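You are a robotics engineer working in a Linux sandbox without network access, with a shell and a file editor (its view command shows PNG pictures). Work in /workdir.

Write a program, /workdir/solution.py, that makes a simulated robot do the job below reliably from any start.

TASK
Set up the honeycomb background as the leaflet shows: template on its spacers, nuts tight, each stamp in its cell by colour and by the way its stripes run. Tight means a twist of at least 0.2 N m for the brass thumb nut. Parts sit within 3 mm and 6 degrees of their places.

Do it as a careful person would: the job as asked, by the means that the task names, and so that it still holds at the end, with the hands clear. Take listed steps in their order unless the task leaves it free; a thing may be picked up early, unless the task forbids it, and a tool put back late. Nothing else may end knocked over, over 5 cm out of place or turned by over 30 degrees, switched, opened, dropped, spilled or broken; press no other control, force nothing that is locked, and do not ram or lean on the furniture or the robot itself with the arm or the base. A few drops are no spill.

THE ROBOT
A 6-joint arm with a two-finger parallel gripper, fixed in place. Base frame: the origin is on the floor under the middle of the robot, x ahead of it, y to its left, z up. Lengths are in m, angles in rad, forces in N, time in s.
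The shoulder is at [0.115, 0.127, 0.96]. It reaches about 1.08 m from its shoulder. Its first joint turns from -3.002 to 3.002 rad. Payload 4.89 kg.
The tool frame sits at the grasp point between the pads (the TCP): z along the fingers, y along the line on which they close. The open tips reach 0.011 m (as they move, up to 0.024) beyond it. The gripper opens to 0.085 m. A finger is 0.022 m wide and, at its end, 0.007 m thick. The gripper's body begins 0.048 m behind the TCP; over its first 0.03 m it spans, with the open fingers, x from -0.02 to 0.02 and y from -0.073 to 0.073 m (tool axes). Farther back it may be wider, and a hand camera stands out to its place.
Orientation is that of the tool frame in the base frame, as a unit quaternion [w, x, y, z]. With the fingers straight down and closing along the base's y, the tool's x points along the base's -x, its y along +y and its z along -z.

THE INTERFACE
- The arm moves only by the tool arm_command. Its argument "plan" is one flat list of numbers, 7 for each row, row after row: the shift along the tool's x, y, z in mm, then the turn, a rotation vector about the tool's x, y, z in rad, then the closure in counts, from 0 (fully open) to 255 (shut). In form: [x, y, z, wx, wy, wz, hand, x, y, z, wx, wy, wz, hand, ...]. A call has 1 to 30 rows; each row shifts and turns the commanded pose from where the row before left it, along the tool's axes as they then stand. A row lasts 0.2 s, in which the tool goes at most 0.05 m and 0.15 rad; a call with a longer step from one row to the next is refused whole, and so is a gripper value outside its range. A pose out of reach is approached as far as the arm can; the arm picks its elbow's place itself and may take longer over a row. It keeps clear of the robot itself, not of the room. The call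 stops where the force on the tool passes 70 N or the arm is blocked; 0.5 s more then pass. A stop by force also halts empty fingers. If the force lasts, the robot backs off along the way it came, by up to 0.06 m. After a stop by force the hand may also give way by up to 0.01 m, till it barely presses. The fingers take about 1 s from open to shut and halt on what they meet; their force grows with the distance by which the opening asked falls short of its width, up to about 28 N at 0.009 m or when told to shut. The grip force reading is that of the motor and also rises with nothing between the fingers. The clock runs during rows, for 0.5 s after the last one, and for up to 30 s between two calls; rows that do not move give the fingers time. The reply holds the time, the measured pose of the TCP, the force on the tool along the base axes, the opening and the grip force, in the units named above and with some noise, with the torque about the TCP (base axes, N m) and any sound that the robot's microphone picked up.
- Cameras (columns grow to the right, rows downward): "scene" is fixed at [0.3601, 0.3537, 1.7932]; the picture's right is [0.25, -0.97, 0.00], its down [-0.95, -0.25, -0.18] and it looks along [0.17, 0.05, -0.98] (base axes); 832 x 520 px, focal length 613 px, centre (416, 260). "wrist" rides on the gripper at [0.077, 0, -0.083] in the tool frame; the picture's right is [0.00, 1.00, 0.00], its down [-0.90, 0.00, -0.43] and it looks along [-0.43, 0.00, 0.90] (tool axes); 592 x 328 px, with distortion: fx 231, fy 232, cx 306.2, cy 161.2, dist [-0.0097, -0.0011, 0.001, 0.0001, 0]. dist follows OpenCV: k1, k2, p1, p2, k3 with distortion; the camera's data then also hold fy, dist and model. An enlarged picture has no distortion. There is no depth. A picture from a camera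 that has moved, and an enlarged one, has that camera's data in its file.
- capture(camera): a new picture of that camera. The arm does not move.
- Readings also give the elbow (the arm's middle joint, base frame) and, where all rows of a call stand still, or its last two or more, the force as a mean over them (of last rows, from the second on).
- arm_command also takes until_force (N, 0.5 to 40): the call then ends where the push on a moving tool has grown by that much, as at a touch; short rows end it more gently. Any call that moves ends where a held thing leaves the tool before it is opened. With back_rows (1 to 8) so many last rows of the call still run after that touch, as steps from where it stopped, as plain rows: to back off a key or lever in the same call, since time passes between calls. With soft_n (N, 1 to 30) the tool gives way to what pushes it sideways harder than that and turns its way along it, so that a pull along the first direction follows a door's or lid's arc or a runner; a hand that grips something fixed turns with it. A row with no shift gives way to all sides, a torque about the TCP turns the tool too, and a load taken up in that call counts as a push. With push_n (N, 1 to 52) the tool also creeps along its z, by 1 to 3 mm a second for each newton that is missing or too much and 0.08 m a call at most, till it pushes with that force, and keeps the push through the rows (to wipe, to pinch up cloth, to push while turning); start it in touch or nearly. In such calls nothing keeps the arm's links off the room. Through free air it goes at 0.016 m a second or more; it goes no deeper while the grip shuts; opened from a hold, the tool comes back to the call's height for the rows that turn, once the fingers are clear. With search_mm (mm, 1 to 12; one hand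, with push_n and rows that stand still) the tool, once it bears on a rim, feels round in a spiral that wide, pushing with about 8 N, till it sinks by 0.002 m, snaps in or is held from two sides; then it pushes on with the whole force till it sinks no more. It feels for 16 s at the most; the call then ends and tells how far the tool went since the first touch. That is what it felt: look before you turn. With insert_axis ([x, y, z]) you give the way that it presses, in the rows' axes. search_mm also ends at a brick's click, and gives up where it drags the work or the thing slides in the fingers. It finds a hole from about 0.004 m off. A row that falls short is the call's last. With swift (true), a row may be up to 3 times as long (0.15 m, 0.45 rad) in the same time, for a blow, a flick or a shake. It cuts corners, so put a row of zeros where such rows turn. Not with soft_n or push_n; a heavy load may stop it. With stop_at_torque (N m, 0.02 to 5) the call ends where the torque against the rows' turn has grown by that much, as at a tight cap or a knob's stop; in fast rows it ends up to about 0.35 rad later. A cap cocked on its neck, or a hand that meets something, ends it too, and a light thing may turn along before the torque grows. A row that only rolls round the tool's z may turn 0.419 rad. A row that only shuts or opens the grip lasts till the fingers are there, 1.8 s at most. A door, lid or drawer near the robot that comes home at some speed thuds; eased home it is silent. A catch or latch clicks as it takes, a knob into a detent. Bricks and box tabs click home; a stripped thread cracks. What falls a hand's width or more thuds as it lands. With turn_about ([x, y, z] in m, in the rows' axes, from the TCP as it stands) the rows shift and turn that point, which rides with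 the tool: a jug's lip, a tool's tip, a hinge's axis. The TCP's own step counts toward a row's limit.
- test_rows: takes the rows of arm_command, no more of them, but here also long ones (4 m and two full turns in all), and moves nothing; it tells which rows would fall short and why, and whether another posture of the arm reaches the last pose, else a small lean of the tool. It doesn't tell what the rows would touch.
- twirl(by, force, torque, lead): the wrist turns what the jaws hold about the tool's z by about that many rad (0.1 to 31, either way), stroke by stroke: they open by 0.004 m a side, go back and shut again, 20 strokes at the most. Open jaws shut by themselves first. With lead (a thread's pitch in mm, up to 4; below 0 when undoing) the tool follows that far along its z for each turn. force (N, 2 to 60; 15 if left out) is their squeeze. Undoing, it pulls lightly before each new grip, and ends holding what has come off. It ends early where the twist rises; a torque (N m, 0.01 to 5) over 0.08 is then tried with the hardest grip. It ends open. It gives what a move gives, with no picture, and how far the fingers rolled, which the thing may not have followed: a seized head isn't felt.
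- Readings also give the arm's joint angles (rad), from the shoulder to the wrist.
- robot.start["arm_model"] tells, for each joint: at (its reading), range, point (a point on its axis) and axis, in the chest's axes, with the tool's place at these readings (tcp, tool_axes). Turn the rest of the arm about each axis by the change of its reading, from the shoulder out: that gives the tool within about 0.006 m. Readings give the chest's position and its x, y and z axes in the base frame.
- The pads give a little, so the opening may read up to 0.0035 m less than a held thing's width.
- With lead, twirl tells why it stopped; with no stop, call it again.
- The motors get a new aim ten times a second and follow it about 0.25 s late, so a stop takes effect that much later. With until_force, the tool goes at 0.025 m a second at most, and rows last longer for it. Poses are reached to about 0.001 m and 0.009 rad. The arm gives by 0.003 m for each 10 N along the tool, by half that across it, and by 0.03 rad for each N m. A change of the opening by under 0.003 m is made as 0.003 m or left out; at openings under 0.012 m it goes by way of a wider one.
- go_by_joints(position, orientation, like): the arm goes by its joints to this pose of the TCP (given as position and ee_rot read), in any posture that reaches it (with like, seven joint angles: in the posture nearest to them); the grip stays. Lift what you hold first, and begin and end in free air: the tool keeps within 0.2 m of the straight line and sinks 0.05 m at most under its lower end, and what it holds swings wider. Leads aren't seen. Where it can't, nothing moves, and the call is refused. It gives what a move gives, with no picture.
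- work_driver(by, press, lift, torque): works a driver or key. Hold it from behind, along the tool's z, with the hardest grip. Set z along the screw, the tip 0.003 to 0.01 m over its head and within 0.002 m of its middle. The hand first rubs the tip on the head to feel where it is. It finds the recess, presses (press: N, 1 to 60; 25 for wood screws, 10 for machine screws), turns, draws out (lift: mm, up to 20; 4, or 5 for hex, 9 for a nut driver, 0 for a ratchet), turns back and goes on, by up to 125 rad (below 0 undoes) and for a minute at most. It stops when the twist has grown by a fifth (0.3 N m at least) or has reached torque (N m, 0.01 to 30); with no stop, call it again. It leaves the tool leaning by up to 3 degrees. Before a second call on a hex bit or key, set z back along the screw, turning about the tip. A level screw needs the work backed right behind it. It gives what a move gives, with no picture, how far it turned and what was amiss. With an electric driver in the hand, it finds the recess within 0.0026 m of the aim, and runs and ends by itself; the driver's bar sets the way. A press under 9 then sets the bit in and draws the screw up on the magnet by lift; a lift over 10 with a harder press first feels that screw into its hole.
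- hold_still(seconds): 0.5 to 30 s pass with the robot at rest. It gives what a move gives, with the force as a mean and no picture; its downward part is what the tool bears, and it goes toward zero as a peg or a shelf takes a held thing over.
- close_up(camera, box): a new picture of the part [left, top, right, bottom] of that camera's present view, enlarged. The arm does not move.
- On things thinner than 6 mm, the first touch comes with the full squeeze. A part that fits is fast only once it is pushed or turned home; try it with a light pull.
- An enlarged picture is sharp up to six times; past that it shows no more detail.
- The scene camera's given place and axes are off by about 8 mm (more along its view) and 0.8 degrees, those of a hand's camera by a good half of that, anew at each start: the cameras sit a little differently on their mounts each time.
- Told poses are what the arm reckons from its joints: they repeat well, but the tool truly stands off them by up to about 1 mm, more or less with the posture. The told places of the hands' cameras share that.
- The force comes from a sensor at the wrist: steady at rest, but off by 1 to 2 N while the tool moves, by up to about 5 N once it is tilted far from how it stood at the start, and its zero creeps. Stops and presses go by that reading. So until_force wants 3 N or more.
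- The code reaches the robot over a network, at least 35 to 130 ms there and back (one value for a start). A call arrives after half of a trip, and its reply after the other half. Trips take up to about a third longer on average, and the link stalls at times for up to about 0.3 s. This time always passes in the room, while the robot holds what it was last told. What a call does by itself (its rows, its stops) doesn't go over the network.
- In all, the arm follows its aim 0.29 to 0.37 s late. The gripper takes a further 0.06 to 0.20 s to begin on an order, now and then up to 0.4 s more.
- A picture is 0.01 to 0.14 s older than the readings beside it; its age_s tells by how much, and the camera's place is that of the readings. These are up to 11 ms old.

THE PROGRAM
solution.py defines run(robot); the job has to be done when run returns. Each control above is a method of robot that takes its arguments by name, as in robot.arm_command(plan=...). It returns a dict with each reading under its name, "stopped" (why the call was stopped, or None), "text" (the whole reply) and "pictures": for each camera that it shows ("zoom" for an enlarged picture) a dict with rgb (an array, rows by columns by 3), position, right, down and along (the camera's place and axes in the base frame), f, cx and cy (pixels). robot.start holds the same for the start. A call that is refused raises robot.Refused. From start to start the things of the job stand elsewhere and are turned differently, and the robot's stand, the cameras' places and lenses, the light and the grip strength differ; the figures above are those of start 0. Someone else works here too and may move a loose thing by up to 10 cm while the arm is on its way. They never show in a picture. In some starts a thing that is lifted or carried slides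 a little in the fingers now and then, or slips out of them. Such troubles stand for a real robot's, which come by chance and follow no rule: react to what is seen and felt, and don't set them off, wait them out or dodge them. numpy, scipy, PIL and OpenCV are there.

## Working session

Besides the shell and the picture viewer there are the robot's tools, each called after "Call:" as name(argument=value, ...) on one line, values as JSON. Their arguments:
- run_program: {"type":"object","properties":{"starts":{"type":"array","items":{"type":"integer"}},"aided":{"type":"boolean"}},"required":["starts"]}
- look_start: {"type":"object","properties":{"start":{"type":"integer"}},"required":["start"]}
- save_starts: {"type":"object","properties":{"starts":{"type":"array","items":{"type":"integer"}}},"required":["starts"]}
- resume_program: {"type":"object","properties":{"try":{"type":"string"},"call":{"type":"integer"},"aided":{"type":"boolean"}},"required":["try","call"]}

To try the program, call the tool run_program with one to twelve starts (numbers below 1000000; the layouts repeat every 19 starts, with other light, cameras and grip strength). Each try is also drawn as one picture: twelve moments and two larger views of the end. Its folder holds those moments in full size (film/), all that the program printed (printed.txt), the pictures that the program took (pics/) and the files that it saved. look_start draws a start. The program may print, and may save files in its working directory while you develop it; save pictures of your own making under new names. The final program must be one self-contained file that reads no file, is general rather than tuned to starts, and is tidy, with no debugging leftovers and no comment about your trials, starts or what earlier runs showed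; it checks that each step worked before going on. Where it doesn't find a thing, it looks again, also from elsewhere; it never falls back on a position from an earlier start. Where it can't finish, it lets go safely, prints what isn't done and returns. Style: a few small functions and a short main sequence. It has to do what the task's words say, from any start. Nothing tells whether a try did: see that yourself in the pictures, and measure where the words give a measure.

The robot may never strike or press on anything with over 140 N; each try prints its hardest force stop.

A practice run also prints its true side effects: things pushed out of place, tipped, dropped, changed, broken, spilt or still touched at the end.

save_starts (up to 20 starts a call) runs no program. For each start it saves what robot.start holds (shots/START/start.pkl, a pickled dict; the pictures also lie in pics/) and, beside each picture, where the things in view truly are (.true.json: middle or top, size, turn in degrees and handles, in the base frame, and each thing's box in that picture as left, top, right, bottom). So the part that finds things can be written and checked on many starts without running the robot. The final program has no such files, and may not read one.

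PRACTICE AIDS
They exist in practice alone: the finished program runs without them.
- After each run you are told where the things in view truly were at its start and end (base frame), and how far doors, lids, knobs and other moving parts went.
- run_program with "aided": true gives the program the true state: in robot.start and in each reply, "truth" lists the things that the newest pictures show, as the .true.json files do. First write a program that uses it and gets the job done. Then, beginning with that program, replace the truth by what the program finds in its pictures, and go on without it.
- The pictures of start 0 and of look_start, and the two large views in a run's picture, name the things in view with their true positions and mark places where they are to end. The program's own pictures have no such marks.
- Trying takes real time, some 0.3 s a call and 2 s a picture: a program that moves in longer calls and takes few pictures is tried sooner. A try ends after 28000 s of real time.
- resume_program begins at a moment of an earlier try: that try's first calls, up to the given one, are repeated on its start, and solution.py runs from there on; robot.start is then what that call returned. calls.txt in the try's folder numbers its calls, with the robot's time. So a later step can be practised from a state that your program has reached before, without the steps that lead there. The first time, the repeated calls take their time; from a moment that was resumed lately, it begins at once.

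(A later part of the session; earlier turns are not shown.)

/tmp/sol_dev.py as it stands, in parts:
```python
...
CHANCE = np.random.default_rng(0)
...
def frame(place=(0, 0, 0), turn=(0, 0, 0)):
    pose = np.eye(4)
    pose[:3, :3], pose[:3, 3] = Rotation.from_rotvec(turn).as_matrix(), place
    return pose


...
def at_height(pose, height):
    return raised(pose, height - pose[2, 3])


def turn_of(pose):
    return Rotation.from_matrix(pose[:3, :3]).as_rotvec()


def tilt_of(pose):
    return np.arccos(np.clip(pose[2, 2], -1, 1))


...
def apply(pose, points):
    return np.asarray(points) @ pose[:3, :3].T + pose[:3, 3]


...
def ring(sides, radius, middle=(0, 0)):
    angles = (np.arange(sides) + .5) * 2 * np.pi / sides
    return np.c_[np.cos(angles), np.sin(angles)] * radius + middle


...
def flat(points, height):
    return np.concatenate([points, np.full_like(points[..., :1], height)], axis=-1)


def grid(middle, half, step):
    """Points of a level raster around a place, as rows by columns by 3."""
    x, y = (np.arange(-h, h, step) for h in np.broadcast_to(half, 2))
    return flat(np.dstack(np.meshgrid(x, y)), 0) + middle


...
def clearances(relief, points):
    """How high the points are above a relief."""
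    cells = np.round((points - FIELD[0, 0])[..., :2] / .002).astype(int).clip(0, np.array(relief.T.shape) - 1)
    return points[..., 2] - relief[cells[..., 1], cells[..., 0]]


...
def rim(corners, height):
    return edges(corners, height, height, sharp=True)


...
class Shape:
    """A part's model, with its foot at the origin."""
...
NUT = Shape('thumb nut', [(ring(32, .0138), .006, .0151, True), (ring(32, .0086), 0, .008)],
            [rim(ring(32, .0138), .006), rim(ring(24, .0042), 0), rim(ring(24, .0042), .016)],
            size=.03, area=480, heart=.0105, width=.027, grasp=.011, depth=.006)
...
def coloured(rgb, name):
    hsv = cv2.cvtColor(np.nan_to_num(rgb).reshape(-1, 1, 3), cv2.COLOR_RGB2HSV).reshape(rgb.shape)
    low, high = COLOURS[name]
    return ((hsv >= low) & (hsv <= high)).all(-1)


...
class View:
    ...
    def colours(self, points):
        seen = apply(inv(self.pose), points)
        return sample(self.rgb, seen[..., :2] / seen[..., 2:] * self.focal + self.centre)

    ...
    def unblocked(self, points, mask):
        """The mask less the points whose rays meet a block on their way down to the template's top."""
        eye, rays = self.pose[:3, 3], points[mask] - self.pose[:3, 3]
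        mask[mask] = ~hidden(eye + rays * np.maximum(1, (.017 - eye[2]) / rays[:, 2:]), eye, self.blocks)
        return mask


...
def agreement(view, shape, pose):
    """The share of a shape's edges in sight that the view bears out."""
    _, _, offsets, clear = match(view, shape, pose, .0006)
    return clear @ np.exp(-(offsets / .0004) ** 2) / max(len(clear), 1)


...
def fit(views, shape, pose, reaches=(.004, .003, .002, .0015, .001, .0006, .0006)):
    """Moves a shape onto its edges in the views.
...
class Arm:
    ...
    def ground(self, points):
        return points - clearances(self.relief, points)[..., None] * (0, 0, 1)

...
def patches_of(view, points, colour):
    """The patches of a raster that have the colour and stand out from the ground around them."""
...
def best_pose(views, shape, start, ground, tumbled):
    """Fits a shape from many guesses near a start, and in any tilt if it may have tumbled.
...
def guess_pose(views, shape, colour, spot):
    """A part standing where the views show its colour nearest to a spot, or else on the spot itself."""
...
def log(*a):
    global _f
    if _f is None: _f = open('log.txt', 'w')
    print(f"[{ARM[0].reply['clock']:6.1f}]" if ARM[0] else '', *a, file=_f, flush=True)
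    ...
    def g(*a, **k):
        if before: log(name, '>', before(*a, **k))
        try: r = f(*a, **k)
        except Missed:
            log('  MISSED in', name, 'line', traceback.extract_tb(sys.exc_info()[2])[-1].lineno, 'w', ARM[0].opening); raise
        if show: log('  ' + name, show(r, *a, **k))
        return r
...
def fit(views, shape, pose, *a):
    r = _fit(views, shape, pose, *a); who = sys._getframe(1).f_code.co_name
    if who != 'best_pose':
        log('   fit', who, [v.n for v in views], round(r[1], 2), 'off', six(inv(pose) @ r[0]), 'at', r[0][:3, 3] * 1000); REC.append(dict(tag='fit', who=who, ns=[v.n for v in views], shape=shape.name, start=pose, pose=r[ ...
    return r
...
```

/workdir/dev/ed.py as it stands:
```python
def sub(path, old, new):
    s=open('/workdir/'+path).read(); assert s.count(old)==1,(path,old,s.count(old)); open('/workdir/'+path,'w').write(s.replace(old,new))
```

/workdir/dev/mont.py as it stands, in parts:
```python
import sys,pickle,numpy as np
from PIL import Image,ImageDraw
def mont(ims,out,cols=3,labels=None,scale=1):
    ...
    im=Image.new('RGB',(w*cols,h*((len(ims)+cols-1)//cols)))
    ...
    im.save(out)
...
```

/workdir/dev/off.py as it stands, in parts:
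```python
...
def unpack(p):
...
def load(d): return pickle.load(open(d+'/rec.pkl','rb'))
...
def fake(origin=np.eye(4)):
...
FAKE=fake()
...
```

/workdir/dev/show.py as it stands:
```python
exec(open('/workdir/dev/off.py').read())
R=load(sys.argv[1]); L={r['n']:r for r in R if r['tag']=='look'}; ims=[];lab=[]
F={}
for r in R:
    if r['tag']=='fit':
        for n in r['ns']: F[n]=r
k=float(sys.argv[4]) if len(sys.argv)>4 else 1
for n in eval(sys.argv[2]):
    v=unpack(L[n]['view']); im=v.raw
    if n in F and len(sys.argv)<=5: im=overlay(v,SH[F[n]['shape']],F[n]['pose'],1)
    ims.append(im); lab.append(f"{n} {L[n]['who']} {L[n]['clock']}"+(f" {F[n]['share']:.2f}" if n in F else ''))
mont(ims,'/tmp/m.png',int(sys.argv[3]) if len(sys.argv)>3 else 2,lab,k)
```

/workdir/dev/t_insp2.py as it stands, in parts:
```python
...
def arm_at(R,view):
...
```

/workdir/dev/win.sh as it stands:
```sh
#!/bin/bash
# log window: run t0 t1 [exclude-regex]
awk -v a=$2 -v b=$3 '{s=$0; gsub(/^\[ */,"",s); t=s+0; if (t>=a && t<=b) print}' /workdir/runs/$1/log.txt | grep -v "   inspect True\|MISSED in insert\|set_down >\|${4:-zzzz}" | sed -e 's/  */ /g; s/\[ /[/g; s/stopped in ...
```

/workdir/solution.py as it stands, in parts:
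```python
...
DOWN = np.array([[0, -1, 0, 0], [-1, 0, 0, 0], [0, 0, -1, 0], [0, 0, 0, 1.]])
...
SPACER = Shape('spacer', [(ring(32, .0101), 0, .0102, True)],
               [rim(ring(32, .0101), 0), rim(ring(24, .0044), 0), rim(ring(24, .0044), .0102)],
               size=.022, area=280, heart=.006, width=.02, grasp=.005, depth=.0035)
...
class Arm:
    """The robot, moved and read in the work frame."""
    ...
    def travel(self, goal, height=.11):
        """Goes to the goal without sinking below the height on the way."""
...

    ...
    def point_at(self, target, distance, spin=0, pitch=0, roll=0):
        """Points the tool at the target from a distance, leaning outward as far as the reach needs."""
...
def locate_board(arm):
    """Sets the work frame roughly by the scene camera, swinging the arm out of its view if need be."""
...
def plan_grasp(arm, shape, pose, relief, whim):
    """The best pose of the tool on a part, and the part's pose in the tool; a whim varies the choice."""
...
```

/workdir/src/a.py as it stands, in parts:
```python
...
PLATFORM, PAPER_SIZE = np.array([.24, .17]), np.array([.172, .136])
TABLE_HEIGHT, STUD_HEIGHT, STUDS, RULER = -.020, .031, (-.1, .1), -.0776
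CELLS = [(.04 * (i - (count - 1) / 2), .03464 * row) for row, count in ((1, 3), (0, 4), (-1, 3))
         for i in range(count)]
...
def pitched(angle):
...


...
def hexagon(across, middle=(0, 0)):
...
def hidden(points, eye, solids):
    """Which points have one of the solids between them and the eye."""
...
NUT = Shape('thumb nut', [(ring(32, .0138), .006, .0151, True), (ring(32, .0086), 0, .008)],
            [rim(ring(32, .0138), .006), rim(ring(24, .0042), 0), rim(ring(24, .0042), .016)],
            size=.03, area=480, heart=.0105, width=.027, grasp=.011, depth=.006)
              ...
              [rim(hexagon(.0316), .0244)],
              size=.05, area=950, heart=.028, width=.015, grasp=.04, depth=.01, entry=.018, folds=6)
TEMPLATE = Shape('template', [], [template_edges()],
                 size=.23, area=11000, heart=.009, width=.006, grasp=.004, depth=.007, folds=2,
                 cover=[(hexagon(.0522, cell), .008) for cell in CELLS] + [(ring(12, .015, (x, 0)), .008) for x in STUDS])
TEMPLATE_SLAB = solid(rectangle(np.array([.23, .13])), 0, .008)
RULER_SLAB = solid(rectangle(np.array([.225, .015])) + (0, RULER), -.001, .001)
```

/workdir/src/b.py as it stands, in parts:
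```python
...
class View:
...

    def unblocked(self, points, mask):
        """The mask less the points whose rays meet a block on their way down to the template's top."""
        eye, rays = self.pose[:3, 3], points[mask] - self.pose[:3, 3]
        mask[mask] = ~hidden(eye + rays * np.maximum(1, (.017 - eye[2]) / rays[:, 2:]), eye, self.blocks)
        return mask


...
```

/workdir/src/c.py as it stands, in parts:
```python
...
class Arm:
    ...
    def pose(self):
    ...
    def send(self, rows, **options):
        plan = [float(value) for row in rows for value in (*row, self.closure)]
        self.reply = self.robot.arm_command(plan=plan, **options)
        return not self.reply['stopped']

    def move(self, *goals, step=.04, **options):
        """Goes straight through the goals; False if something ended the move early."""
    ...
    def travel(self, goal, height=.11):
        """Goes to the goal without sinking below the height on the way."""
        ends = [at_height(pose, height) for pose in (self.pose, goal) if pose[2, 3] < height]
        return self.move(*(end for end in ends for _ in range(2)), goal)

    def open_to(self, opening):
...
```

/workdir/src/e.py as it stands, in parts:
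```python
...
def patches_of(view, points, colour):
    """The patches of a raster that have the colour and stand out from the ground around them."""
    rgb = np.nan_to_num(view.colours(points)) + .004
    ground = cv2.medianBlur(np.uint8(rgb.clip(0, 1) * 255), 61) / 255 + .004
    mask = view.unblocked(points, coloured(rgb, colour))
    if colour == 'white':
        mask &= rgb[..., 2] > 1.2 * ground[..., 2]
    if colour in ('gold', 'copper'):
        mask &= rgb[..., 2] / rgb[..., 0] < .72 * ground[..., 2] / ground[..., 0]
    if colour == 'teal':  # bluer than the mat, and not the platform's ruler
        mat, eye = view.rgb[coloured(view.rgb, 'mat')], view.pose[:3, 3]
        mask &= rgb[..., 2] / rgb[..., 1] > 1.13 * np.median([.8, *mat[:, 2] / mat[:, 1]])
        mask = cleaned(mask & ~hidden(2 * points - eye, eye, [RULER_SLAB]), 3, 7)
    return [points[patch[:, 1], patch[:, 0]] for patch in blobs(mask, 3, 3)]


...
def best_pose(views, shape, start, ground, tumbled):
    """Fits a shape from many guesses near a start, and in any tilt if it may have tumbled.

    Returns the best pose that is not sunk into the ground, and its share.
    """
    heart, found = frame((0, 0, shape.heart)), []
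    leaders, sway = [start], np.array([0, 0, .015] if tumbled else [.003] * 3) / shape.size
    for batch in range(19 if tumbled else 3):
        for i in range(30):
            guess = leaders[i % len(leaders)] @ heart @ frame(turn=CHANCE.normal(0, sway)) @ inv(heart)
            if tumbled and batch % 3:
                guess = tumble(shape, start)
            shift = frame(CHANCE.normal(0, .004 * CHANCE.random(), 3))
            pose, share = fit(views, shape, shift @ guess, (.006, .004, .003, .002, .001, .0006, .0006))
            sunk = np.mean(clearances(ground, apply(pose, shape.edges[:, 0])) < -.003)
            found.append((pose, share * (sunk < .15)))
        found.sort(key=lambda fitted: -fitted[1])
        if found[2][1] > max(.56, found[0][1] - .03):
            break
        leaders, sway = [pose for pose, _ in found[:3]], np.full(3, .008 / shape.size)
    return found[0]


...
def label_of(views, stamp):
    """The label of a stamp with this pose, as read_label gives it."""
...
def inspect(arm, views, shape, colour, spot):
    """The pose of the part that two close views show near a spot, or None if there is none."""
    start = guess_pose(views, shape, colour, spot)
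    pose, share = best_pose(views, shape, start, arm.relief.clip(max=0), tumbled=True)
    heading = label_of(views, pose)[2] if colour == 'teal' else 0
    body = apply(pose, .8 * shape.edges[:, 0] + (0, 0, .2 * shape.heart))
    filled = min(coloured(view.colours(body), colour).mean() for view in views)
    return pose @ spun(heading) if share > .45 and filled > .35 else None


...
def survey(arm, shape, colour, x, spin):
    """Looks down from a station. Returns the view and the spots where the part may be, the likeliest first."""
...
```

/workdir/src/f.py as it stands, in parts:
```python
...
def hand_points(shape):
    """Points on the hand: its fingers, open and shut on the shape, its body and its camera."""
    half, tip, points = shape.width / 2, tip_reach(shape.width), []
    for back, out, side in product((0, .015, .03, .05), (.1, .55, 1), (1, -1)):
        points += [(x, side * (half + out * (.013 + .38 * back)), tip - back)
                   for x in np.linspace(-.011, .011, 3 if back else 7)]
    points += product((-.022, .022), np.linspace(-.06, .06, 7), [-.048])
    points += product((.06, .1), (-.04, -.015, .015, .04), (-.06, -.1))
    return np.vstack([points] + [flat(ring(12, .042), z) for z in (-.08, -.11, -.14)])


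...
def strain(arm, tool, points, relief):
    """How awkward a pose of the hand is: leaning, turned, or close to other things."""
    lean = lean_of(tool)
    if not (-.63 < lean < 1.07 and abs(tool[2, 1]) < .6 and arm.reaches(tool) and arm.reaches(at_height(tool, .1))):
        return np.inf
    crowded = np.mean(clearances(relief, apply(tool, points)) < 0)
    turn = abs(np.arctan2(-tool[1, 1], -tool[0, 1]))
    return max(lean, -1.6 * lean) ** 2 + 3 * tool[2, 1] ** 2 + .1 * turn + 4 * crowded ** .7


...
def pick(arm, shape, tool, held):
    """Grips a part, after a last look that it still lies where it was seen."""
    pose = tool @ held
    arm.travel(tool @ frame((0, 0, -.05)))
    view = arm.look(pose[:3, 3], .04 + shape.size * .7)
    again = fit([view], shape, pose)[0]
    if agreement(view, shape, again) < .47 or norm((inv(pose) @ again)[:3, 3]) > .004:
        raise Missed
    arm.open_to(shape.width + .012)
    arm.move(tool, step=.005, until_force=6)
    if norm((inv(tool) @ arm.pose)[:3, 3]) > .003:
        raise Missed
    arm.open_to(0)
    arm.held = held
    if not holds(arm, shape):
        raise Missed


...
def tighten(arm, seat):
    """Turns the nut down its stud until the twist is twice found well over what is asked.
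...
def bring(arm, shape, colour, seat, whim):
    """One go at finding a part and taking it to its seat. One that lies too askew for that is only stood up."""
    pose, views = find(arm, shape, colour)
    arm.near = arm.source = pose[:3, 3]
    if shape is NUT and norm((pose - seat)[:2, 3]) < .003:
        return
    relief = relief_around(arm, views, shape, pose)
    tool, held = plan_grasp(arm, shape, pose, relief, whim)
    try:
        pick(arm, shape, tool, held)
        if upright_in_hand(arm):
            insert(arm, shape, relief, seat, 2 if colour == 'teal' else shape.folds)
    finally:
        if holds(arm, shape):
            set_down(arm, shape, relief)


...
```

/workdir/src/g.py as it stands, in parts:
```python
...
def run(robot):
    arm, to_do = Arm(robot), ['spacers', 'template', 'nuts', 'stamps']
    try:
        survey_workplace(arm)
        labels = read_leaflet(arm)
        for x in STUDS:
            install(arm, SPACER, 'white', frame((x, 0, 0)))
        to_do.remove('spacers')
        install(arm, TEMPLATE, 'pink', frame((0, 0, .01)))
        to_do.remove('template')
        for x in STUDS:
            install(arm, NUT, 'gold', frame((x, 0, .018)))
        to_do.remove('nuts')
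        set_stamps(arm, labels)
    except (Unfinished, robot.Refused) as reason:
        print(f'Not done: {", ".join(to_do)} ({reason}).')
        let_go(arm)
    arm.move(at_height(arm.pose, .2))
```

```bash
cd /workdir; grep -h "out of reach" runs/02[04]*/log.txt | sed 's/  */ /g' | cut -c1-260; python - <<'E'
import pickle,numpy as np
np.set_printoptions(precision=3,suppress=True,linewidth=170)
R=pickle.load(open('runs/022_start212/rec.pkl','rb'))
print(R[-1]['origin'])
for r in R:
    if r['tag']=='send' and 50<r['clock']<80: print(r['clock'],r['who'],r['after'][:3,3],r['after'][:3,2], r['after'][:3,0])
s=pickle.load(open('shots/0/start.pkl','rb'))
for j in s['arm_model']['joints'] if 'joints' in s['arm_model'] else s['arm_model'].items(): print(j)
E
```

```text
[1087.4] send 11 {} at [ -1.7 -104.7 100.3] [ -1. 1035. 1.] F [-2.4, -1.0, 3.1] w 0.0853 ['out of reach, approached as far as the arm can: row 2 (row 2: joint 3 at its end (1 is at the shoulder); short by 0.011 m and 0.0 rad)']
[ 219.0] send 13 {} at [-98.7 1.6 121.6] [-53. 209. 869.] F [-1.1, 0.1, 0.6] w 0.0377 ['out of reach, approached as far as the arm can: row 6 (row 6: joint 3 at its end (1 is at the shoulder); short by 0.007 m and 0.14 rad)']
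[ 161.7] send 19 {} at [-307.4 -151.9 143.3] [ 643. 575. -1120.] F [0.6, -1.8, -0.2] w 0.0852 ['out of reach, approached as far as the arm can: row 9 (row 9: joint 3 at its end (1 is at the shoulder); short by 0.011 m and 0.14 rad)']
[ 255.9] send 4 {} at [-122.6 -109.7 40.3] [ 398. 990. -685.] F [0.1, 0.2, -0.8] w 0.0099 ['out of reach, approached as far as the arm can: row 3 (row 3: joint 3 at its end (1 is at the shoulder); short by 0.012 m and 0.0 rad)']
[ 259.2] send 13 {} at [-122.1 -111.4 75.4] [ 397. 987. -686.] F [0.2, 0.4, -1.0] w 0.0849 ['out of reach, approached as far as the arm can: row 2 (row 2: joint 3 at its end (1 is at the shoulder); short by 0.035 m and 0.0 rad)']
[ 261.1] send 12 {} at [-121.2 -113. 97.8] [ 396. 983. -687.] F [0.8, 0.0, -1.2] w 0.0849 ['out of reach, approached as far as the arm can: row 1 (row 1: joint 3 at its end (1 is at the shoulder); short by 0.012 m and 0.0 rad)']
[ 885.9] send 11 {} at [ -67.4 -125.2 82.9] [ 0. 1045. 1.] F [-0.6, 2.2, 1.0] w 0.0853 ['out of reach, approached as far as the arm can: row 2 (row 2: joint 3 at its end (1 is at the shoulder); short by 0.027 m and 0.0 rad)']
[1050.0] send 12 {} at [ 107.6 -122.7 91.5] [ 261. 1024. -451.] F [1.3, -0.7, -3.3] w 0.0852 ['out of reach, approached as far as the arm can: row 2 (row 2: joint 3 at its end (1 is at the shoulder); short by 0.019 m and 0.0 rad)']
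[[ 0.707  0.707  0.     0.533]
 [-0.707  0.707  0.     0.675]
 [ 0.     0.     1.     0.76 ]
 [ 0.     0.     0.     1.   ]]
53.6 move [0.16  0.809 0.783] [ 0.811 -0.3   -0.503] [ 0.47  -0.177  0.864]
54.7 move [0.161 0.809 0.783] [ 0.813 -0.301 -0.498] [ 0.468 -0.17   0.867]
56.4 move [0.16  0.808 0.77 ] [ 0.814 -0.302 -0.496] [ 0.465 -0.171  0.868]
57.7 let_go [0.16  0.808 0.77 ] [ 0.814 -0.302 -0.497] [ 0.466 -0.171  0.868]
59.2 move [0.136 0.817 0.785] [ 0.814 -0.302 -0.497] [ 0.466 -0.171  0.868]
60.9 survey [0.136 0.817 0.785] [ 0.814 -0.302 -0.497] [ 0.466 -0.171  0.868]
62.8 move [0.139 0.818 0.876] [ 0.772 -0.34  -0.537] [ 0.462 -0.281  0.841]
64.0 move [0.14  0.816 0.876] [ 0.762 -0.35  -0.545] [ 0.456 -0.308  0.835]
65.0 move [0.141 0.812 0.876] [ 0.737 -0.366 -0.568] [ 0.45  -0.361  0.817]
67.4 move [0.143 0.81  0.875] [ 0.712 -0.375 -0.594] [ 0.438 -0.424  0.792]
69.2 pick [0.143 0.81  0.875] [ 0.711 -0.377 -0.594] [ 0.437 -0.425  0.793]
70.3 move [0.145 0.808 0.87 ] [ 0.677 -0.392 -0.623] [ 0.418 -0.492  0.764]
71.2 move [0.143 0.808 0.873] [ 0.676 -0.391 -0.625] [ 0.42  -0.493  0.762]
72.9 survey [0.142 0.808 0.872] [ 0.676 -0.391 -0.625] [ 0.42  -0.493  0.762]
73.8 move [0.143 0.808 0.874] [ 0.669 -0.39  -0.633] [ 0.412 -0.514  0.752]
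74.8 move [0.144 0.806 0.874] [ 0.649 -0.4   -0.647] [ 0.381 -0.565  0.731]
79.0 move [0.198 0.78  0.859] [-0.21   0.213 -0.954] [-0.708 -0.707 -0.002]
('at', [-0.41207, -0.28117, 0.0, 2.19405, 1.91375, 1.56923, -0.40893])
('range', [[-2.96706, 2.96706], [-1.65806, 1.95477], [0.0, 0.0], [0.03491, 2.86234], [-1.15192, 4.76475], [-2.96706, 2.96706], [-3.05433, 3.05433]])
('point', [[0.06, 0.0, 0.0], [0.1153, 0.1264, 0.0], [0.1153, 0.1264, 0.0], [-0.0452, 0.0536, 0.4083], [0.2931, -0.0943, 0.2768], [0.344, 0.0221, 0.2768], [0.4358, -0.0178, 0.1769]])
('axis', [[0.0, 0.0, 1.0], [0.4005, 0.9163, 0.0], [0.0, 0.0, 0.0], [0.4005, 0.9163, 0.0], [-0.4005, -0.9163, 0.0], [-0.9163, 0.4005, -0.0009], [0.0014, 0.0011, -1.0]])
('slides', [False, False, False, False, False, False, False])
('tcp', [0.436, -0.0177, 0.0349])
('tool_axes', [[-1.0, 0.0031, -0.0014], [0.0031, 1.0, 0.0011], [0.0014, 0.0011, -1.0]])
```

```bash
cd /workdir; cat > /tmp/e1.py <<'E'
exec(open('/workdir/dev/ed.py').read())
sub('src/c.py',"""        return not self.reply['stopped']
""","""        return not self.reply['stopped'] and 'out of reach' not in self.reply['text']
""")
sub('src/c.py','''        """Goes to the goal without sinking below the height on the way."""
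        ends = [at_height(pose, height) for pose in (self.pose, goal) if pose[2, 3] < height]
        return self.move(*(end for end in ends for _ in range(2)), goal)
''','''        """Goes to the goal without sinking below the height, swinging the wrist in where the arm is too short."""
        for swing in (0, .3, .3, .3):
            start = frame(self.pose[:3, 3], (swing, 0, 0)) @ frame(turn=turn_of(self.pose))
            ends = [at_height(pose, height) for pose in (start, goal) if pose[2, 3] < height]
            if self.move(start, *(end for end in ends for _ in range(2)), goal) or self.reply['stopped']:
                return
''')
sub('src/f.py','''its fingers, open and shut on the shape, its body and its camera."""''','''its fingers, open and shut on the shape, its body, its camera and its wrist."""''')
sub('src/f.py','''    return np.vstack([points] + [flat(ring(12, .042), z) for z in (-.08, -.11, -.14)])
''','''    wrist = [flat(ring(32, .06), z) for z in np.arange(-.21, -.1, .01)]
    return np.vstack([points, flat(ring(24, .045), -.08), *wrist])
''')
sub('src/f.py','''    crowded = np.mean(clearances(relief, apply(tool, points)) < 0)
''','''    crowded = np.sum(clearances(relief, apply(tool, points)) < 0) / 160
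''')
sub('src/f.py','''    if norm((inv(tool) @ arm.pose)[:3, 3]) > .003:''','''    if norm((inv(tool) @ arm.pose)[:3, 3]) > max(.003, shape.depth / 2):''')
E
python /tmp/e1.py; cat > dev/t_flip.py <<'E'
exec(open('/workdir/dev/t_insp2.py').read().split("if __name__")[0])
# share of the best upright and the best flipped hypothesis for all nut inspections
def mk(n): return Shape('thumb nut', NUT.bodies,[rim(ring(32, .0138), .006), rim(ring(n, .0042), 0), rim(ring(n, .0042), .016)],size=.03, area=480, heart=.0105, width=.027, grasp=.011, depth=.006)
FL=frame((0,0,.021),(np.pi,0,0))
for d in sorted(glob.glob(sys.argv[1])):
    R=load(d); L={r['n']:r for r in R if r['tag']=='look'}
    for r in R:
        if r['tag']=='fit' and r['who']=='best' and r['shape']=='thumb nut' and len(r['ns'])==2 and r['share']>.45 and (tilt_of(r['pose'])>.1 or len(sys.argv)>2):
            views=[unpack(L[k]['view']) for k in r['ns']]; out=[]
            for n in (24,64):
                S=mk(n); a=fit(views,S,r['pose'],(.001,.0006,.0006)); b=max((fit(views,S,frame(CHANCE.normal(0,.0005,3))@r['pose']@FL) for _ in range(4)),key=lambda x:x[1])
                out.append(f"{a[1]:.2f}/{b[1]:.2f}")
            print(d[5:],r['ns'][0],(r['pose'][:3,3]*1000).round(),round(np.degrees(tilt_of(r['pose']))),*out)
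E
OMP_NUM_THREADS=1 python dev/t_flip.py 'runs/024*'
```

```text
024_start228 54 [ -76. -218.   -7.] 89 0.71/0.35 0.74/0.27
024_start228 58 [-105.   21.   29.] 43 0.50/0.34 0.47/0.30
024_start228 62 [-107.   20.   28.] 37 0.48/0.34 0.53/0.27
024_start228 91 [100.   3.  21.] 169 0.49/0.31 0.46/0.38
024_start228 98 [100.   3.  20.] 169 0.43/0.23 0.44/0.23
024_start231 39 [-205. -217.   -7.] 89 0.79/0.47 0.82/0.25
024_start231 50 [-86. -84.  -5.] 46 0.53/0.67 0.36/0.74
024_start235 55 [-100.   -0.   27.] 21 0.86/0.57 0.90/0.48
024_start235 62 [-100.   -0.   26.] 21 0.85/0.55 0.89/0.46
024_start235 69 [-100.   -1.   27.] 21 0.88/0.58 0.91/0.39
024_start235 83 [-100.   -0.   26.] 21 0.84/0.56 0.88/0.47
024_start235 97 [-100.   -0.   27.] 21 0.86/0.58 0.89/0.48
024_start235 104 [-100.   -0.   27.] 21 0.85/0.55 0.86/0.44
024_start235 111 [-100.   -0.   27.] 21 0.85/0.57 0.87/0.44
024_start235 118 [-100.   -0.   27.] 21 0.88/0.58 0.91/0.46
024_start235 143 [-90.  36.  16.] 179 0.71/0.59 0.77/0.62
024_start235 146 [-90.  35.  16.] 179 0.71/0.56 0.78/0.62
024_start235 149 [-90.  35.  16.] 179 0.69/0.56 0.75/0.62
024_start235 152 [-90.  35.  16.] 179 0.73/0.57 0.80/0.62
024_start235 155 [-90.  36.  16.] 179 0.67/0.57 0.70/0.58
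024_start235 158 [-90.  36.  16.] 179 0.71/0.57 0.77/0.63
024_start235 161 [-90.  36.  15.] 179 0.69/0.57 0.75/0.62
024_start235 164 [-90.  36.  16.] 179 0.72/0.58 0.79/0.63
024_start235 167 [-90.  36.  16.] 179 0.73/0.56 0.80/0.64
024_start235 170 [-90.  35.  16.] 179 0.73/0.58 0.79/0.63
024_start235 173 [-90.  36.  16.] 179 0.72/0.55 0.78/0.64
024_start235 176 [-90.  36.  16.] 179 0.72/0.56 0.78/0.64
024_start235 179 [-90.  35.  16.] 179 0.71/0.57 0.78/0.63
024_start235 182 [-90.  35.  16.] 179 0.73/0.60 0.80/0.63
024_start235 185 [-90.  36.  16.] 179 0.73/0.55 0.80/0.61
024_start235 188 [-90.  36.  16.] 179 0.74/0.55 0.80/0.63
024_start236 121 [-177. -218.   -7.] 89 0.76/0.38 0.81/0.33
024_start240 69 [ -61. -211.  -13.] 52 0.64/0.42 0.65/0.40
024_start241 60 [-170. -217.   -7.] 89 0.73/0.30 0.76/0.32
```

```bash
cd /workdir; cat > dev/t_flip2.py <<'E'
exec(open('/workdir/dev/t_flip.py').read().split("FL=")[0])
import collections
S=collections.defaultdict(list); M={n:mk(n) for n in (24,48,64)}
for d in sorted(glob.glob(sys.argv[1])):
    R=load(d); L={r['n']:r for r in R if r['tag']=='look'}
    for r in R:
        if r['tag']=='fit' and r['shape']=='thumb nut' and r['share']>.36:
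            views=[unpack(L[k]['view']) for k in r['ns']]; row=[]
            for n,m in M.items():
                if r['who']=='best': p,s=fit(views,m,r['pose'],(.001,.0006,.0006))
                else: p,s=fit(views,m,r['start'])
                if r['who']=='pick': s=agreement(views[0],m,p)
                row+=[s,norm((p-r['pose'])[:3,3])*1000]
            S[r['who'],len(views)].append(row)
for k,v in S.items():
    v=np.array(v); print(k,len(v)); print('  min',v.min(0)[::2],'p10',np.percentile(v,10,0)[::2],'med',np.median(v,0)[::2],'shift p50',np.median(v,0)[1::2],'max',v.max(0)[1::2])
E
OMP_NUM_THREADS=1 python dev/t_flip2.py 'runs/02[24]*'
```

```text
('best', 2) 121
  min [0.23 0.27 0.33] p10 [0.53 0.59 0.59] med [0.74 0.77 0.79] shift p50 [0.04 0.06 0.08] max [1.9  1.78 1.57]
('pick', 1) 76
  min [0.61 0.67 0.7 ] p10 [0.81 0.85 0.85] med [0.85 0.88 0.89] shift p50 [0.   0.1  0.15] max [0.   4.65 5.4 ]
('best', 1) 52
  min [0.73 0.65 0.62] p10 [0.86 0.86 0.85] med [0.88 0.88 0.88] shift p50 [0.   0.07 0.11] max [0.13 0.79 1.3 ]
('seated', 2) 109
  min [0.36 0.17 0.2 ] p10 [0.45 0.36 0.36] med [0.81 0.82 0.83] shift p50 [0.   0.05 0.06] max [ 0.   12.79 15.15]
```

```bash
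cd /workdir; cat > dev/t_flip3.py <<'E'
exec(open('/workdir/dev/t_flip.py').read().split("FL=")[0])
M={n:mk(n) for n in (24,48,64)}; rows=[]
for d in sorted(glob.glob(sys.argv[1])):
    R=load(d); L={r['n']:r for r in R if r['tag']=='look'}
    for r in R:
        if r['tag']=='fit' and r['shape']=='thumb nut' and r['who']=='seated':
            views=[unpack(L[k]['view']) for k in r['ns']]; row=[];acc=[]
            for n,m in M.items():
                p,s=fit(views,m,r['start']); off=inv(r['start'])@p; ok=s>.33 and norm(off[:3,3])<.0025 and tilt_of(off)<.07
                row+=[f"{s:.2f} z{p[2,3]*1000:.1f} t{tilt_of(off):.3f} {'Y' if ok else 'n'} |"]; acc.append((ok,s,tilt_of(off)))
            if any(a[0] for a in acc) and (not all(a[0] for a in acc) or min(a[1] for a in acc)<.6 or max(a[2] for a in acc)>.04): print(d[5:],r['ns'][0],round(r['start'][2,3]*1000),*row)
E
OMP_NUM_THREADS=1 python dev/t_flip3.py 'runs/02[24]*'
```

```text
(no output)
```

```bash
cd /workdir; cat > /tmp/e2.py <<'E'
exec(open('/workdir/dev/ed.py').read())
sub('src/a.py',"rim(ring(24, .0042), 0), rim(ring(24, .0042), .016)]","rim(ring(64, .0042), 0), rim(ring(64, .0042), .016)]")
sub('src/a.py',"""                 cover=[(hexagon(.0522, cell), .008) for cell in CELLS] + [(ring(12, .015, (x, 0)), .008) for x in STUDS])""",
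"""                 cover=[(hexagon(.0522, cell), .008) for cell in CELLS]
                 + [(ring(12, .015, (x, 0)), .008) for x in STUDS])""")
sub('src/e.py',"""            guess = leaders[i % len(leaders)] @ heart @ frame(turn=CHANCE.normal(0, sway)) @ inv(heart)
""","""            flip = pitched(np.pi * (tumbled and shape is NUT and i >= 21))  # a nut looks much the same upside down
            guess = leaders[i % len(leaders)] @ heart @ frame(turn=CHANCE.normal(0, sway)) @ flip @ inv(heart)
""")
sub('src/f.py',"""    if shape is NUT and norm((pose - seat)[:2, 3]) < .003:
        return
""","""    if shape is NUT and norm((pose - seat)[:2, 3]) < .003 and tilt_of(pose) < .1:
        return tighten(arm, seat)
""")
E
python /tmp/e2.py; export OMP_NUM_THREADS=1; python dev/t_insp2.py 024_start231 gold "thumb nut" "[39,50,59,66]" "(100,0,0)"; python dev/t_insp2.py 024_start235 gold "thumb nut" "[55,143]" "(100,0,0)";  python dev/t_insp2.py 024_start228 gold "thumb nut" "[54,91,98]" "(100,0,0)"; python dev/t_insp2.py 024_start240 gold "thumb nut" "[69]" "(100,0,0)"
```

```text
39 4 (array([-204.69, -216.8 ,   -7.12]), 89, np.float64(0.82))
    [-203.13 -233.51    9.45] -19 -0.0 [-10.34   0.    21.2 ] 70
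50 2 (array([-82.51, -89.91,  -3.  ]), 34, np.float64(0.6))
    [ -84.94 -101.56   22.57] -18 0.14 [-2.85 -0.   28.06] 15
59 1 (array([-99.66,   0.16,  33.64]), 179, np.float64(0.76))
    [-109.31   -2.51   43.04] -35 0.01 [-2.77 -0.07 13.45] 145
66 1 (array([-99.74,   0.12,  34.3 ]), 179, np.float64(0.76))
    [-90.53  -3.81  43.04] -35 -0.01 [-3.16  0.06 12.9 ] 145
55 26 None
143 2 (array([-89.64,  35.62,  15.47]), 179, np.float64(0.77))
    no grasp
54 16 (array([ -75.66, -217.78,   -6.89]), 90, np.float64(0.74))
    [ -78.34 -234.46    9.57] -20 -0.0 [-10.34   0.    21.2 ] 70
91 26 (array([101.16,   3.95,   0.98]), 4, np.float64(0.22))
    no grasp
98 23 (array([101.1 ,   4.92,   0.15]), 1, np.float64(0.23))
    no grasp
69 2 (array([ -60.68, -211.36,  -12.56]), 52, np.float64(0.65))
    [ -60.46 -229.37    8.92] -32 -0.0 [-3.76  0.   27.77] 20
```

```bash
cd /workdir; export OMP_NUM_THREADS=1; python dev/show.py runs/024_start231 "[50,51,59,60]" 2 1 raw; cp /tmp/m.png /tmp/m1.png; cat > /tmp/t1.py <<'E'
exec(open('/workdir/dev/t_insp2.py').read().split("if __name__")[0])
R=load('runs/024_start235'); L={r['n']:r for r in R if r['tag']=='look'}
for n in (55,62):
    views=[unpack(L[k]['view']) for k in (n,n+1)]; arm=arm_at(R,views[0]); spot=apply(L[n]['tool'],(0,0,.11))
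    st=guess_pose(views,NUT,'gold',spot); print(spot*1000, st[:3,3]*1000)
    for k in range(3):
        t=time.time(); p,s=best_pose(views,NUT,st,arm.relief.clip(max=0),True); print(n,round(time.time()-t),p[:3,3]*1000,round(np.degrees(tilt_of(p))),round(s,2))
E
python /tmp/t1.py
```

```text
[-97.37  23.83   9.6 ] [-97.37  23.83  -0.9 ]
55 26 [-106.02    8.25   18.55] 97 0.4
55 27 [-106.04    8.26   18.72] 97 0.41
55 24 [-89.69  14.35  -3.35] 8 0.42
[-96.36  22.85  10.08] [-96.36  22.85  -0.42]
62 26 [-104.81    5.48   19.84] 92 0.39
62 26 [-106.      8.51   18.03] 96 0.38
62 26 [-104.75    5.61   19.62] 91 0.4
```

View /tmp/m1.png

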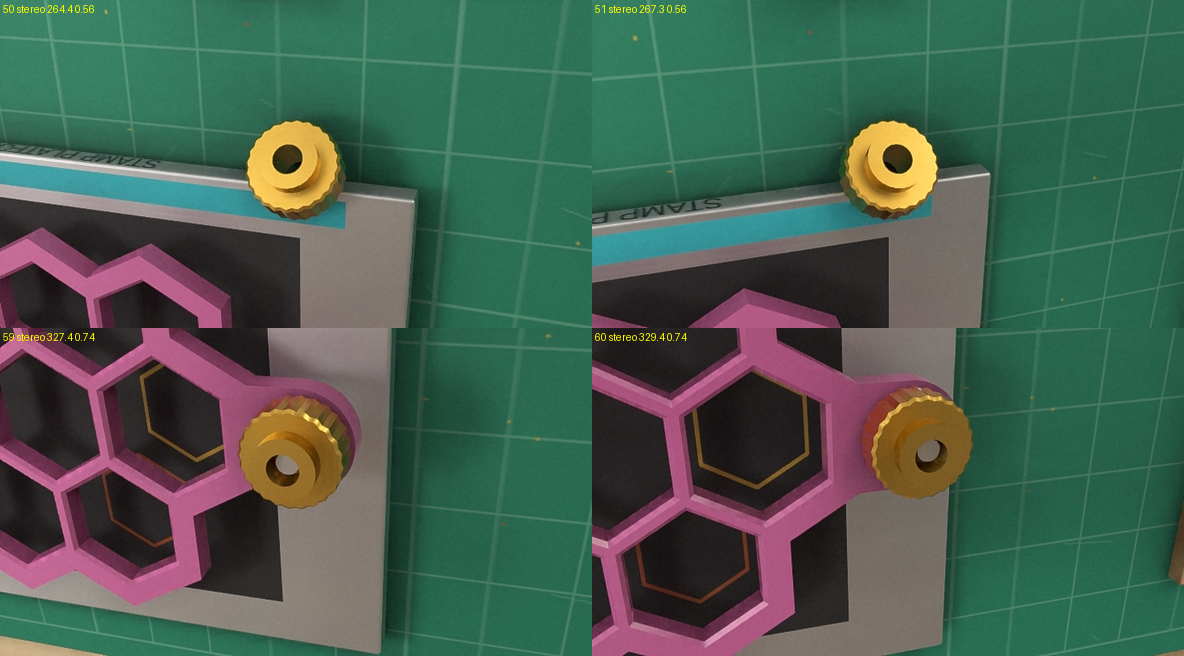

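```bash
cd /workdir; export OMP_NUM_THREADS=1; bash dev/win.sh 024_start235 270 520 "send" 120 | head -40; cat > /tmp/t1.py <<'E'
exec(open('/workdir/dev/t_insp2.py').read().split("if __name__")[0])
R=load('runs/024_start235'); L={r['n']:r for r in R if r['tag']=='look'}
for r in R:
    if r['tag']=='fit' and r['who']=='best' and 50<r['ns'][0]<70: print(r['ns'],r['start'][:3,3]*1000,r['pose'][:3,3]*1000)
for n in (55,):
    views=[unpack(L[k]['view']) for k in (n,n+1)]; arm=arm_at(R,views[0]); spot=apply(L[n]['tool'],(0,0,.11))
    pts=grid(spot,.055,.001)
    for v in views: print([(len(p),(p.mean(0)*1000).round()) for p in patches_of(v,pts,'gold')])
E
python /tmp/t1.py; python dev/show.py runs/024_start235 "[55,56]" 2 1 raw
```

```text
[271.9] fit seated [59, 60] 0.41 off [0.8 7.6 0.2 375.1 -20.8 -76.6] at [-99.2 7.6 26.2]
[271.9] seated False
[274.5] survey 61 x -0.14 spin 0 -1.2@(-96,24) 0.5@(-104,-207)
[278.4] bp [62, 63] 0.85 at [-100.1 -0.1 26.3] tilt 20.8
[288.0] fit seated [64, 65] 0.79 off [-0.2 -0.2 -7.3 -362.4 39.5 -87. ] at [-100.2 -0.2 26.7]
[288.0] seated False
[291.9] fit seated [66, 67] 0.36 off [2.4 8.3 0.4 427.7 -198.3 -48.9] at [-97.6 8.3 26.4]
[291.9] seated False
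[294.6] survey 68 x -0.14 spin 0 -1.3@(-96,25) 0.5@(-104,-207)
[298.5] bp [69, 70] 0.89 at [-100.2 -0.6 27. ] tilt 21.0
[313.9] fit seated [71, 72] 0.85 off [-0.2 -0.1 -7.6 -361.8 44.1 -103.5] at [-100.2 -0.1 26.4]
[313.9] seated False
[317.8] fit seated [73, 74] 0.43 off [0.5 7.8 0.4 381.9 -7.7 45.8] at [-99.5 7.8 26.4]
[317.8] seated False
[320.4] survey 75 x -0.14 spin 0 -1.3@(-96,24) 0.5@(-103,-207)
[324.3] bp [76, 77] 0.33 at [-76.4 19.7 17.7] tilt 80.8
[324.3] inspect False
[344.1] survey 78 x 0 spin 0 -1.3@(-113,25) 0.6@(-106,-207) 0.9@(219,-146) 1.0@(168,-11)
[348.2] bp [79, 80] 0.27 at [-113.3 15.3 5.6] tilt 76.3
[348.2] inspect False
[368.4] survey 81 x -0.28 spin 0 0.5@(-103,-207)
[371.1] survey 82 x -0.14 spin 0 -1.3@(-96,25) 0.5@(-104,-207)
[375.0] bp [83, 84] 0.86 at [-100.3 -0.2 26.3] tilt 20.8
[387.7] fit seated [85, 86] 0.89 off [-0.1 -0.2 -7. -363.8 42.7 -91.7] at [-100.1 -0.2 27. ]
[387.7] seated False
[391.6] fit seated [87, 88] 0.45 off [1.4 7.9 0.5 386.7 -73.1 -140.7] at [-98.6 7.9 26.5]
[391.6] seated False
[395.3] survey 89 x -0.14 spin 0 -1.3@(-95,24) 0.5@(-103,-207)
[400.1] bp [90, 91] 0.30 at [-96.9 21. 11.5] tilt 66.6
[400.1] inspect False
[418.5] survey 92 x 0 spin 0 -1.3@(-113,25) 0.6@(-106,-207) 0.9@(220,-147) 1.1@(169,-10)
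[422.6] bp [93, 94] 0.28 at [-107.5 14.8 11.8] tilt 89.1
[422.6] inspect False
[443.9] survey 95 x -0.28 spin 0 0.5@(-102,-207)
[446.5] survey 96 x -0.14 spin 0 -1.3@(-96,24) 0.5@(-104,-207)
[450.4] bp [97, 98] 0.87 at [-100.1 -0.3 26.6] tilt 20.9
[465.6] fit seated [99, 100] 0.88 off [-0.1 -0.1 -7.5 -360.5 44.8 -92. ] at [-100.1 -0.1 26.5]
[465.6] seated False
[469.5] fit seated [101, 102] 0.39 off [1.2 7.2 0.8 347.7 -72.4 -41.5] at [-98.8 7.2 26.8]
[469.5] seated False
[55, 56] [-95.64  24.29  -0.  ] [-100.12   -0.19   26.67]
[62, 63] [-95.88  24.26  -0.  ] [-100.09   -0.06   26.3 ]
[69, 70] [-95.67  24.52  -0.  ] [-100.23   -0.56   27.04]
[(79, array([-98.,  20.,  10.])), (9, array([-77.,  23.,  10.]))]
[(409, array([-113.,   19.,   10.]))]
```

View /tmp/m.png

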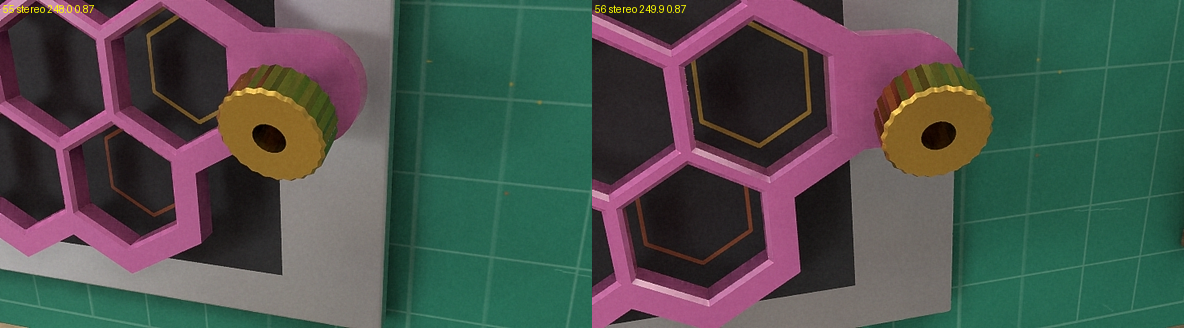

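```bash
cd /workdir; export OMP_NUM_THREADS=1; cat > /tmp/t1.py <<'E'
exec(open('/workdir/dev/t_insp2.py').read().split("if __name__")[0])
R=load('runs/024_start235'); L={r['n']:r for r in R if r['tag']=='look'}
n=55
views=[unpack(L[k]['view']) for k in (n,n+1)]; arm=arm_at(R,views[0]); spot=apply(L[n]['tool'],(0,0,.11))
pts=grid(spot,.055,.001)
for v in views:
    rgb_=np.nan_to_num(v.colours(pts))+.004; ground = cv2.medianBlur(np.uint8(rgb_.clip(0, 1) * 255), 61) / 255 + .004
    m=coloured(rgb_,'gold'); a=m.sum(); m2=v.unblocked(pts,m.copy()); b=m2.sum(); c=(m&(rgb_[..., 2] / rgb_[..., 0] < .72 * ground[..., 2] / ground[..., 0])).sum(); print(a,b,c,np.median(ground[m],0),np.median(rgb_[m],0))
E
python /tmp/t1.py
```

```text
773 265 384 [0.49 0.33 0.18] [0.55 0.41 0.16]
845 423 804 [0.43 0.34 0.27] [0.5  0.37 0.15]
```

```bash
cd /workdir; export OMP_NUM_THREADS=1; cat > /tmp/t2.py <<'E'
exec(open('/workdir/dev/t_insp2.py').read().split("if __name__")[0])
import re
out={}
for d in sorted(glob.glob('runs/02[24]*')):
    R=load(d); L={r['n']:r for r in R if r['tag']=='look'}; t=open(d+'/log.txt').read()
    for part in re.split(r'install >',t)[1:]:
        if 'thumb nut' not in part[:40]: continue
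        for n,x in re.findall(r'survey (\d+) x (\S+)',part)[:4]:
            n=int(n); v=unpack(L[n]['view']); arm=arm_at(R,v); arm.near=np.array([0,-.1,0]); arm.surveys={}; arm.open_to=arm.point_at=lambda *a,**k:0; arm.look=lambda:v
            out[d[5:],n]=[(round(a,1),round(b*1000),round(c*1000)) for a,b,c,_ in survey(arm,NUT,'gold',float(x),0)[1] if a<2]
pickle.dump(out,open(sys.argv[1],'wb'))
E
python /tmp/t2.py /tmp/old.pkl; cat > /tmp/e3.py <<'E'
exec(open('/workdir/dev/ed.py').read())
sub('src/b.py','''    def unblocked(self, points, mask):
        """The mask less the points whose rays meet a block on their way down to the template's top."""
        eye, rays = self.pose[:3, 3], points[mask] - self.pose[:3, 3]
        mask[mask] = ~hidden(eye + rays * np.maximum(1, (.017 - eye[2]) / rays[:, 2:]), eye, self.blocks)
''','''    def unblocked(self, points, mask, level=None):
        """The mask less the points whose rays meet a block on their way to them, or else down to a level."""
        eye, rays = self.pose[:3, 3], points[mask] - self.pose[:3, 3]
        lengths = 1 if level is None else (level - eye[2]) / rays[:, 2:]
        mask[mask] = ~hidden(eye + rays * lengths, eye, self.blocks)
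''')
sub('src/e.py',"mask = view.unblocked(points, coloured(rgb, colour))","mask = view.unblocked(points, coloured(rgb, colour), None if colour == 'white' else TEMPLATE_TOP - .001)")
sub('src/a.py',"TABLE_HEIGHT, STUD_HEIGHT, STUDS, RULER = -.020, .031, (-.1, .1), -.0776","TABLE_HEIGHT, TEMPLATE_TOP, STUD_HEIGHT = -.020, .018, .031\nSTUDS, RULER = (-.1, .1), -.0776")
sub('src/g.py',"frame((x, 0, .018))","frame((x, 0, TEMPLATE_TOP))")
sub('src/a.py',"depth=.01, entry=.018, folds=6","depth=.01, entry=TEMPLATE_TOP, folds=6")
sub('src/e.py',"""            flip = pitched(np.pi * (tumbled and shape is NUT and i >= 21))  # a nut looks much the same upside down
            guess = leaders[i % len(leaders)] @ heart @ frame(turn=CHANCE.normal(0, sway)) @ flip @ inv(heart)
""","""            guess = leaders[i % len(leaders)] @ heart @ frame(turn=CHANCE.normal(0, sway)) @ inv(heart)
""")
sub('src/e.py',"""    heading = label_of(views, pose)[2] if colour == 'teal' else 0
""","""    if shape is NUT:  # it looks much the same upside down
        flipped = pose @ frame((0, 0, 2 * shape.heart), (np.pi, 0, 0))
        pose, share = max((pose, share), best_pose(views, shape, flipped, ground, tumbled=False),
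                          key=lambda fitted: fitted[1])
    heading = label_of(views, pose)[2] if colour == 'teal' else 0
""")
sub('src/e.py',"""    start = guess_pose(views, shape, colour, spot)
    pose, share = best_pose(views, shape, start, arm.relief.clip(max=0), tumbled=True)
""","""    ground = arm.relief.clip(max=0)
    pose, share = best_pose(views, shape, guess_pose(views, shape, colour, spot), ground, tumbled=True)
""")
E
python /tmp/e3.py; python /tmp/t2.py /tmp/new.pkl; python - <<'E'
import pickle
a=pickle.load(open('/tmp/old.pkl','rb'));b=pickle.load(open('/tmp/new.pkl','rb'))
print(len(a))
for k in a:
    if a[k]!=b[k]: print(k,[tuple(map(float,x)) for x in a[k]],'->',[tuple(map(float,x)) for x in b[k]])
E
python dev/t_insp2.py 024_start231 gold "thumb nut" "[39,50,59]" "(100,0,0)"; python dev/t_insp2.py 024_start235 gold "thumb nut" "[55,76,79,90,93]" "(100,0,0)"
```

```text
92
39 9 (array([-204.69, -216.8 ,   -7.12]), 89, np.float64(0.82))
    [-203.13 -233.51    9.45] -19 -0.0 [-10.34   0.    21.2 ] 70
50 9 (array([-85.22, -98.43,  10.34]), 140, np.float64(0.74))
    [-76.69 -81.88  22.21] 44 0.32 [ 5.28 -2.71 21.27] 100
59 3 (array([-99.65,   0.15,  33.66]), 179, np.float64(0.76))
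    [-109.29   -2.53   43.08] -35 0.01 [-2.79 -0.07 13.45] 145
55 6 (array([-100.11,   -0.21,   26.68]), 21, np.float64(0.9))
    [-98.64   8.44  53.7 ] 16 -0.0 [ 0.96  0.   28.4 ] 5
76 7 (array([-100.06,   -0.25,   26.68]), 21, np.float64(0.8))
    [-98.63   8.37  53.71] 16 -0.0 [ 0.96  0.   28.4 ] 5
79 6 (array([-100.18,   -0.56,   27.13]), 21, np.float64(0.89))
    [-98.68   8.13  54.14] 16 -0.0 [ 0.96  0.   28.4 ] 5
90 6 (array([-100.19,   -0.32,   26.3 ]), 21, np.float64(0.88))
    [-98.7    8.25  53.35] 16 0.0 [ 0.96  0.   28.4 ] 5
93 6 (array([-100.21,   -0.18,   26.48]), 21, np.float64(0.87))
    [-98.81   8.37  53.54] 16 -0.0 [ 0.96  0.   28.4 ] 5
```

```bash
cd /workdir; export OMP_NUM_THREADS=1; cat > /tmp/t3.py <<'E'
exec(open('/workdir/dev/t_insp2.py').read().split("if __name__")[0])
rows=[]
for d in sorted(glob.glob(sys.argv[1])):
    R=load(d); L={r['n']:r for r in R if r['tag']=='look'}
    for r in R:
        if r['tag']=='fit' and r['who']=='best' and r['shape']=='thumb nut' and len(r['ns'])==2 and r['share']>.45 and tilt_of(r['pose'])<2.5:
            views=[unpack(L[k]['view']) for k in r['ns']]; arm=arm_at(R,views[0]); g=arm.relief.clip(max=0)
            a=best_pose(views,NUT,r['pose'],g,False); b=best_pose(views,NUT,a[0]@frame((0,0,.021),(np.pi,0,0)),g,False)
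            rows.append((round(float(a[1]-b[1]),2),round(float(a[1]),2),d[5:],r['ns'][0],round(np.degrees(tilt_of(a[0]))),round(np.degrees(tilt_of(b[0])))))
print(len(rows),sorted(rows)[:8])
E
(python /tmp/t3.py 'runs/022*' & python /tmp/t3.py 'runs/024_start2[34][!5]' ; wait)
```

```text
31 [(0.22, 0.7, '022_start220', 46, 0, 169), (0.28, 0.74, '022_start213', 44, 1, 170), (0.28, 0.79, '022_start219', 38, 14, 161), (0.3, 0.75, '022_start211', 68, 0, 169), (0.3, 0.8, '022_start222', 51, 89, 87), (0.31, 0.76, '022_start212', 43, 90, 87), (0.32, 0.74, '022_start211', 56, 90, 117), (0.32, 0.78, '022_start209', 43, 89, 88)]
40 [(-0.14, 0.6, '024_start231', 50, 29, 140), (-0.14, 0.62, '024_start231', 136, 0, 179), (-0.14, 0.65, '024_start231', 80, 0, 179), (-0.14, 0.65, '024_start231', 122, 0, 179), (-0.13, 0.64, '024_start231', 73, 0, 179), (-0.13, 0.64, '024_start231', 108, 0, 179), (-0.12, 0.66, '024_start231', 94, 0, 179), (-0.12, 0.67, '024_start231', 143, 0, 179)]
```

```bash
cd /workdir; export OMP_NUM_THREADS=1; cat src/*.py dev/shim.py > solution.py; cat > /tmp/t4.py <<'E'
exec(open('/workdir/dev/off.py').read())
s=pickle.load(open('shots/0/start.pkl','rb'))
class Rb:
    start=s
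    T=frame(s['position'],Rotation.from_quat(np.roll(s['ee_rot'],-1)).as_rotvec())
    def arm_command(self,plan,**k):
        for r in np.reshape(plan,(-1,7)): self.T=self.T@frame(r[:3]/1000,r[3:6])
        print('rows',len(plan)//7)
        return dict(position=self.T[:3,3],ee_rot=np.roll(Rotation.from_matrix(self.T[:3,:3]).as_quat(),1),stopped=None,text='',grip_width=.085)
a=Arm(Rb()); locate_board(a); a.point_at((0,-.09,0),.26); print(a.pose); a.travel(frame((.1,0,.03))@DOWN); print(a.pose)
import time; t=time.time(); print(plan_grasp(FAKE.__class__.__new__(Arm) if 0 else fake(a.origin),SPACER,frame((-.3,-.15,-.011)),FAKE.relief,0),time.time()-t)
E
python /tmp/t4.py; python -c "import ast;ast.parse(open('solution.py').read())"
```

```text
rows 14
[[ 0.   -1.   -0.   -0.  ]
 [-1.   -0.   -0.   -0.09]
 [ 0.    0.   -1.    0.26]
 [ 0.    0.    0.    1.  ]]
rows 12
[[ 0.   -1.   -0.    0.1 ]
 [-1.   -0.   -0.    0.  ]
 [ 0.    0.   -1.    0.03]
 [ 0.    0.    0.    1.  ]]
(array([[ 0.  , -1.  ,  0.  , -0.3 ],
       [-1.  ,  0.  ,  0.  , -0.15],
       [ 0.  ,  0.  , -1.  ,  0.01],
       [ 0.  ,  0.  ,  0.  ,  1.  ]]), array([[ 0.  , -1.  ,  0.  ,  0.  ],
       [-1.  ,  0.  ,  0.  ,  0.  ],
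       [ 0.  ,  0.  , -1.  ,  0.03],
       [ 0.  ,  0.  ,  0.  ,  1.  ]])) 0.8253028392791748
```

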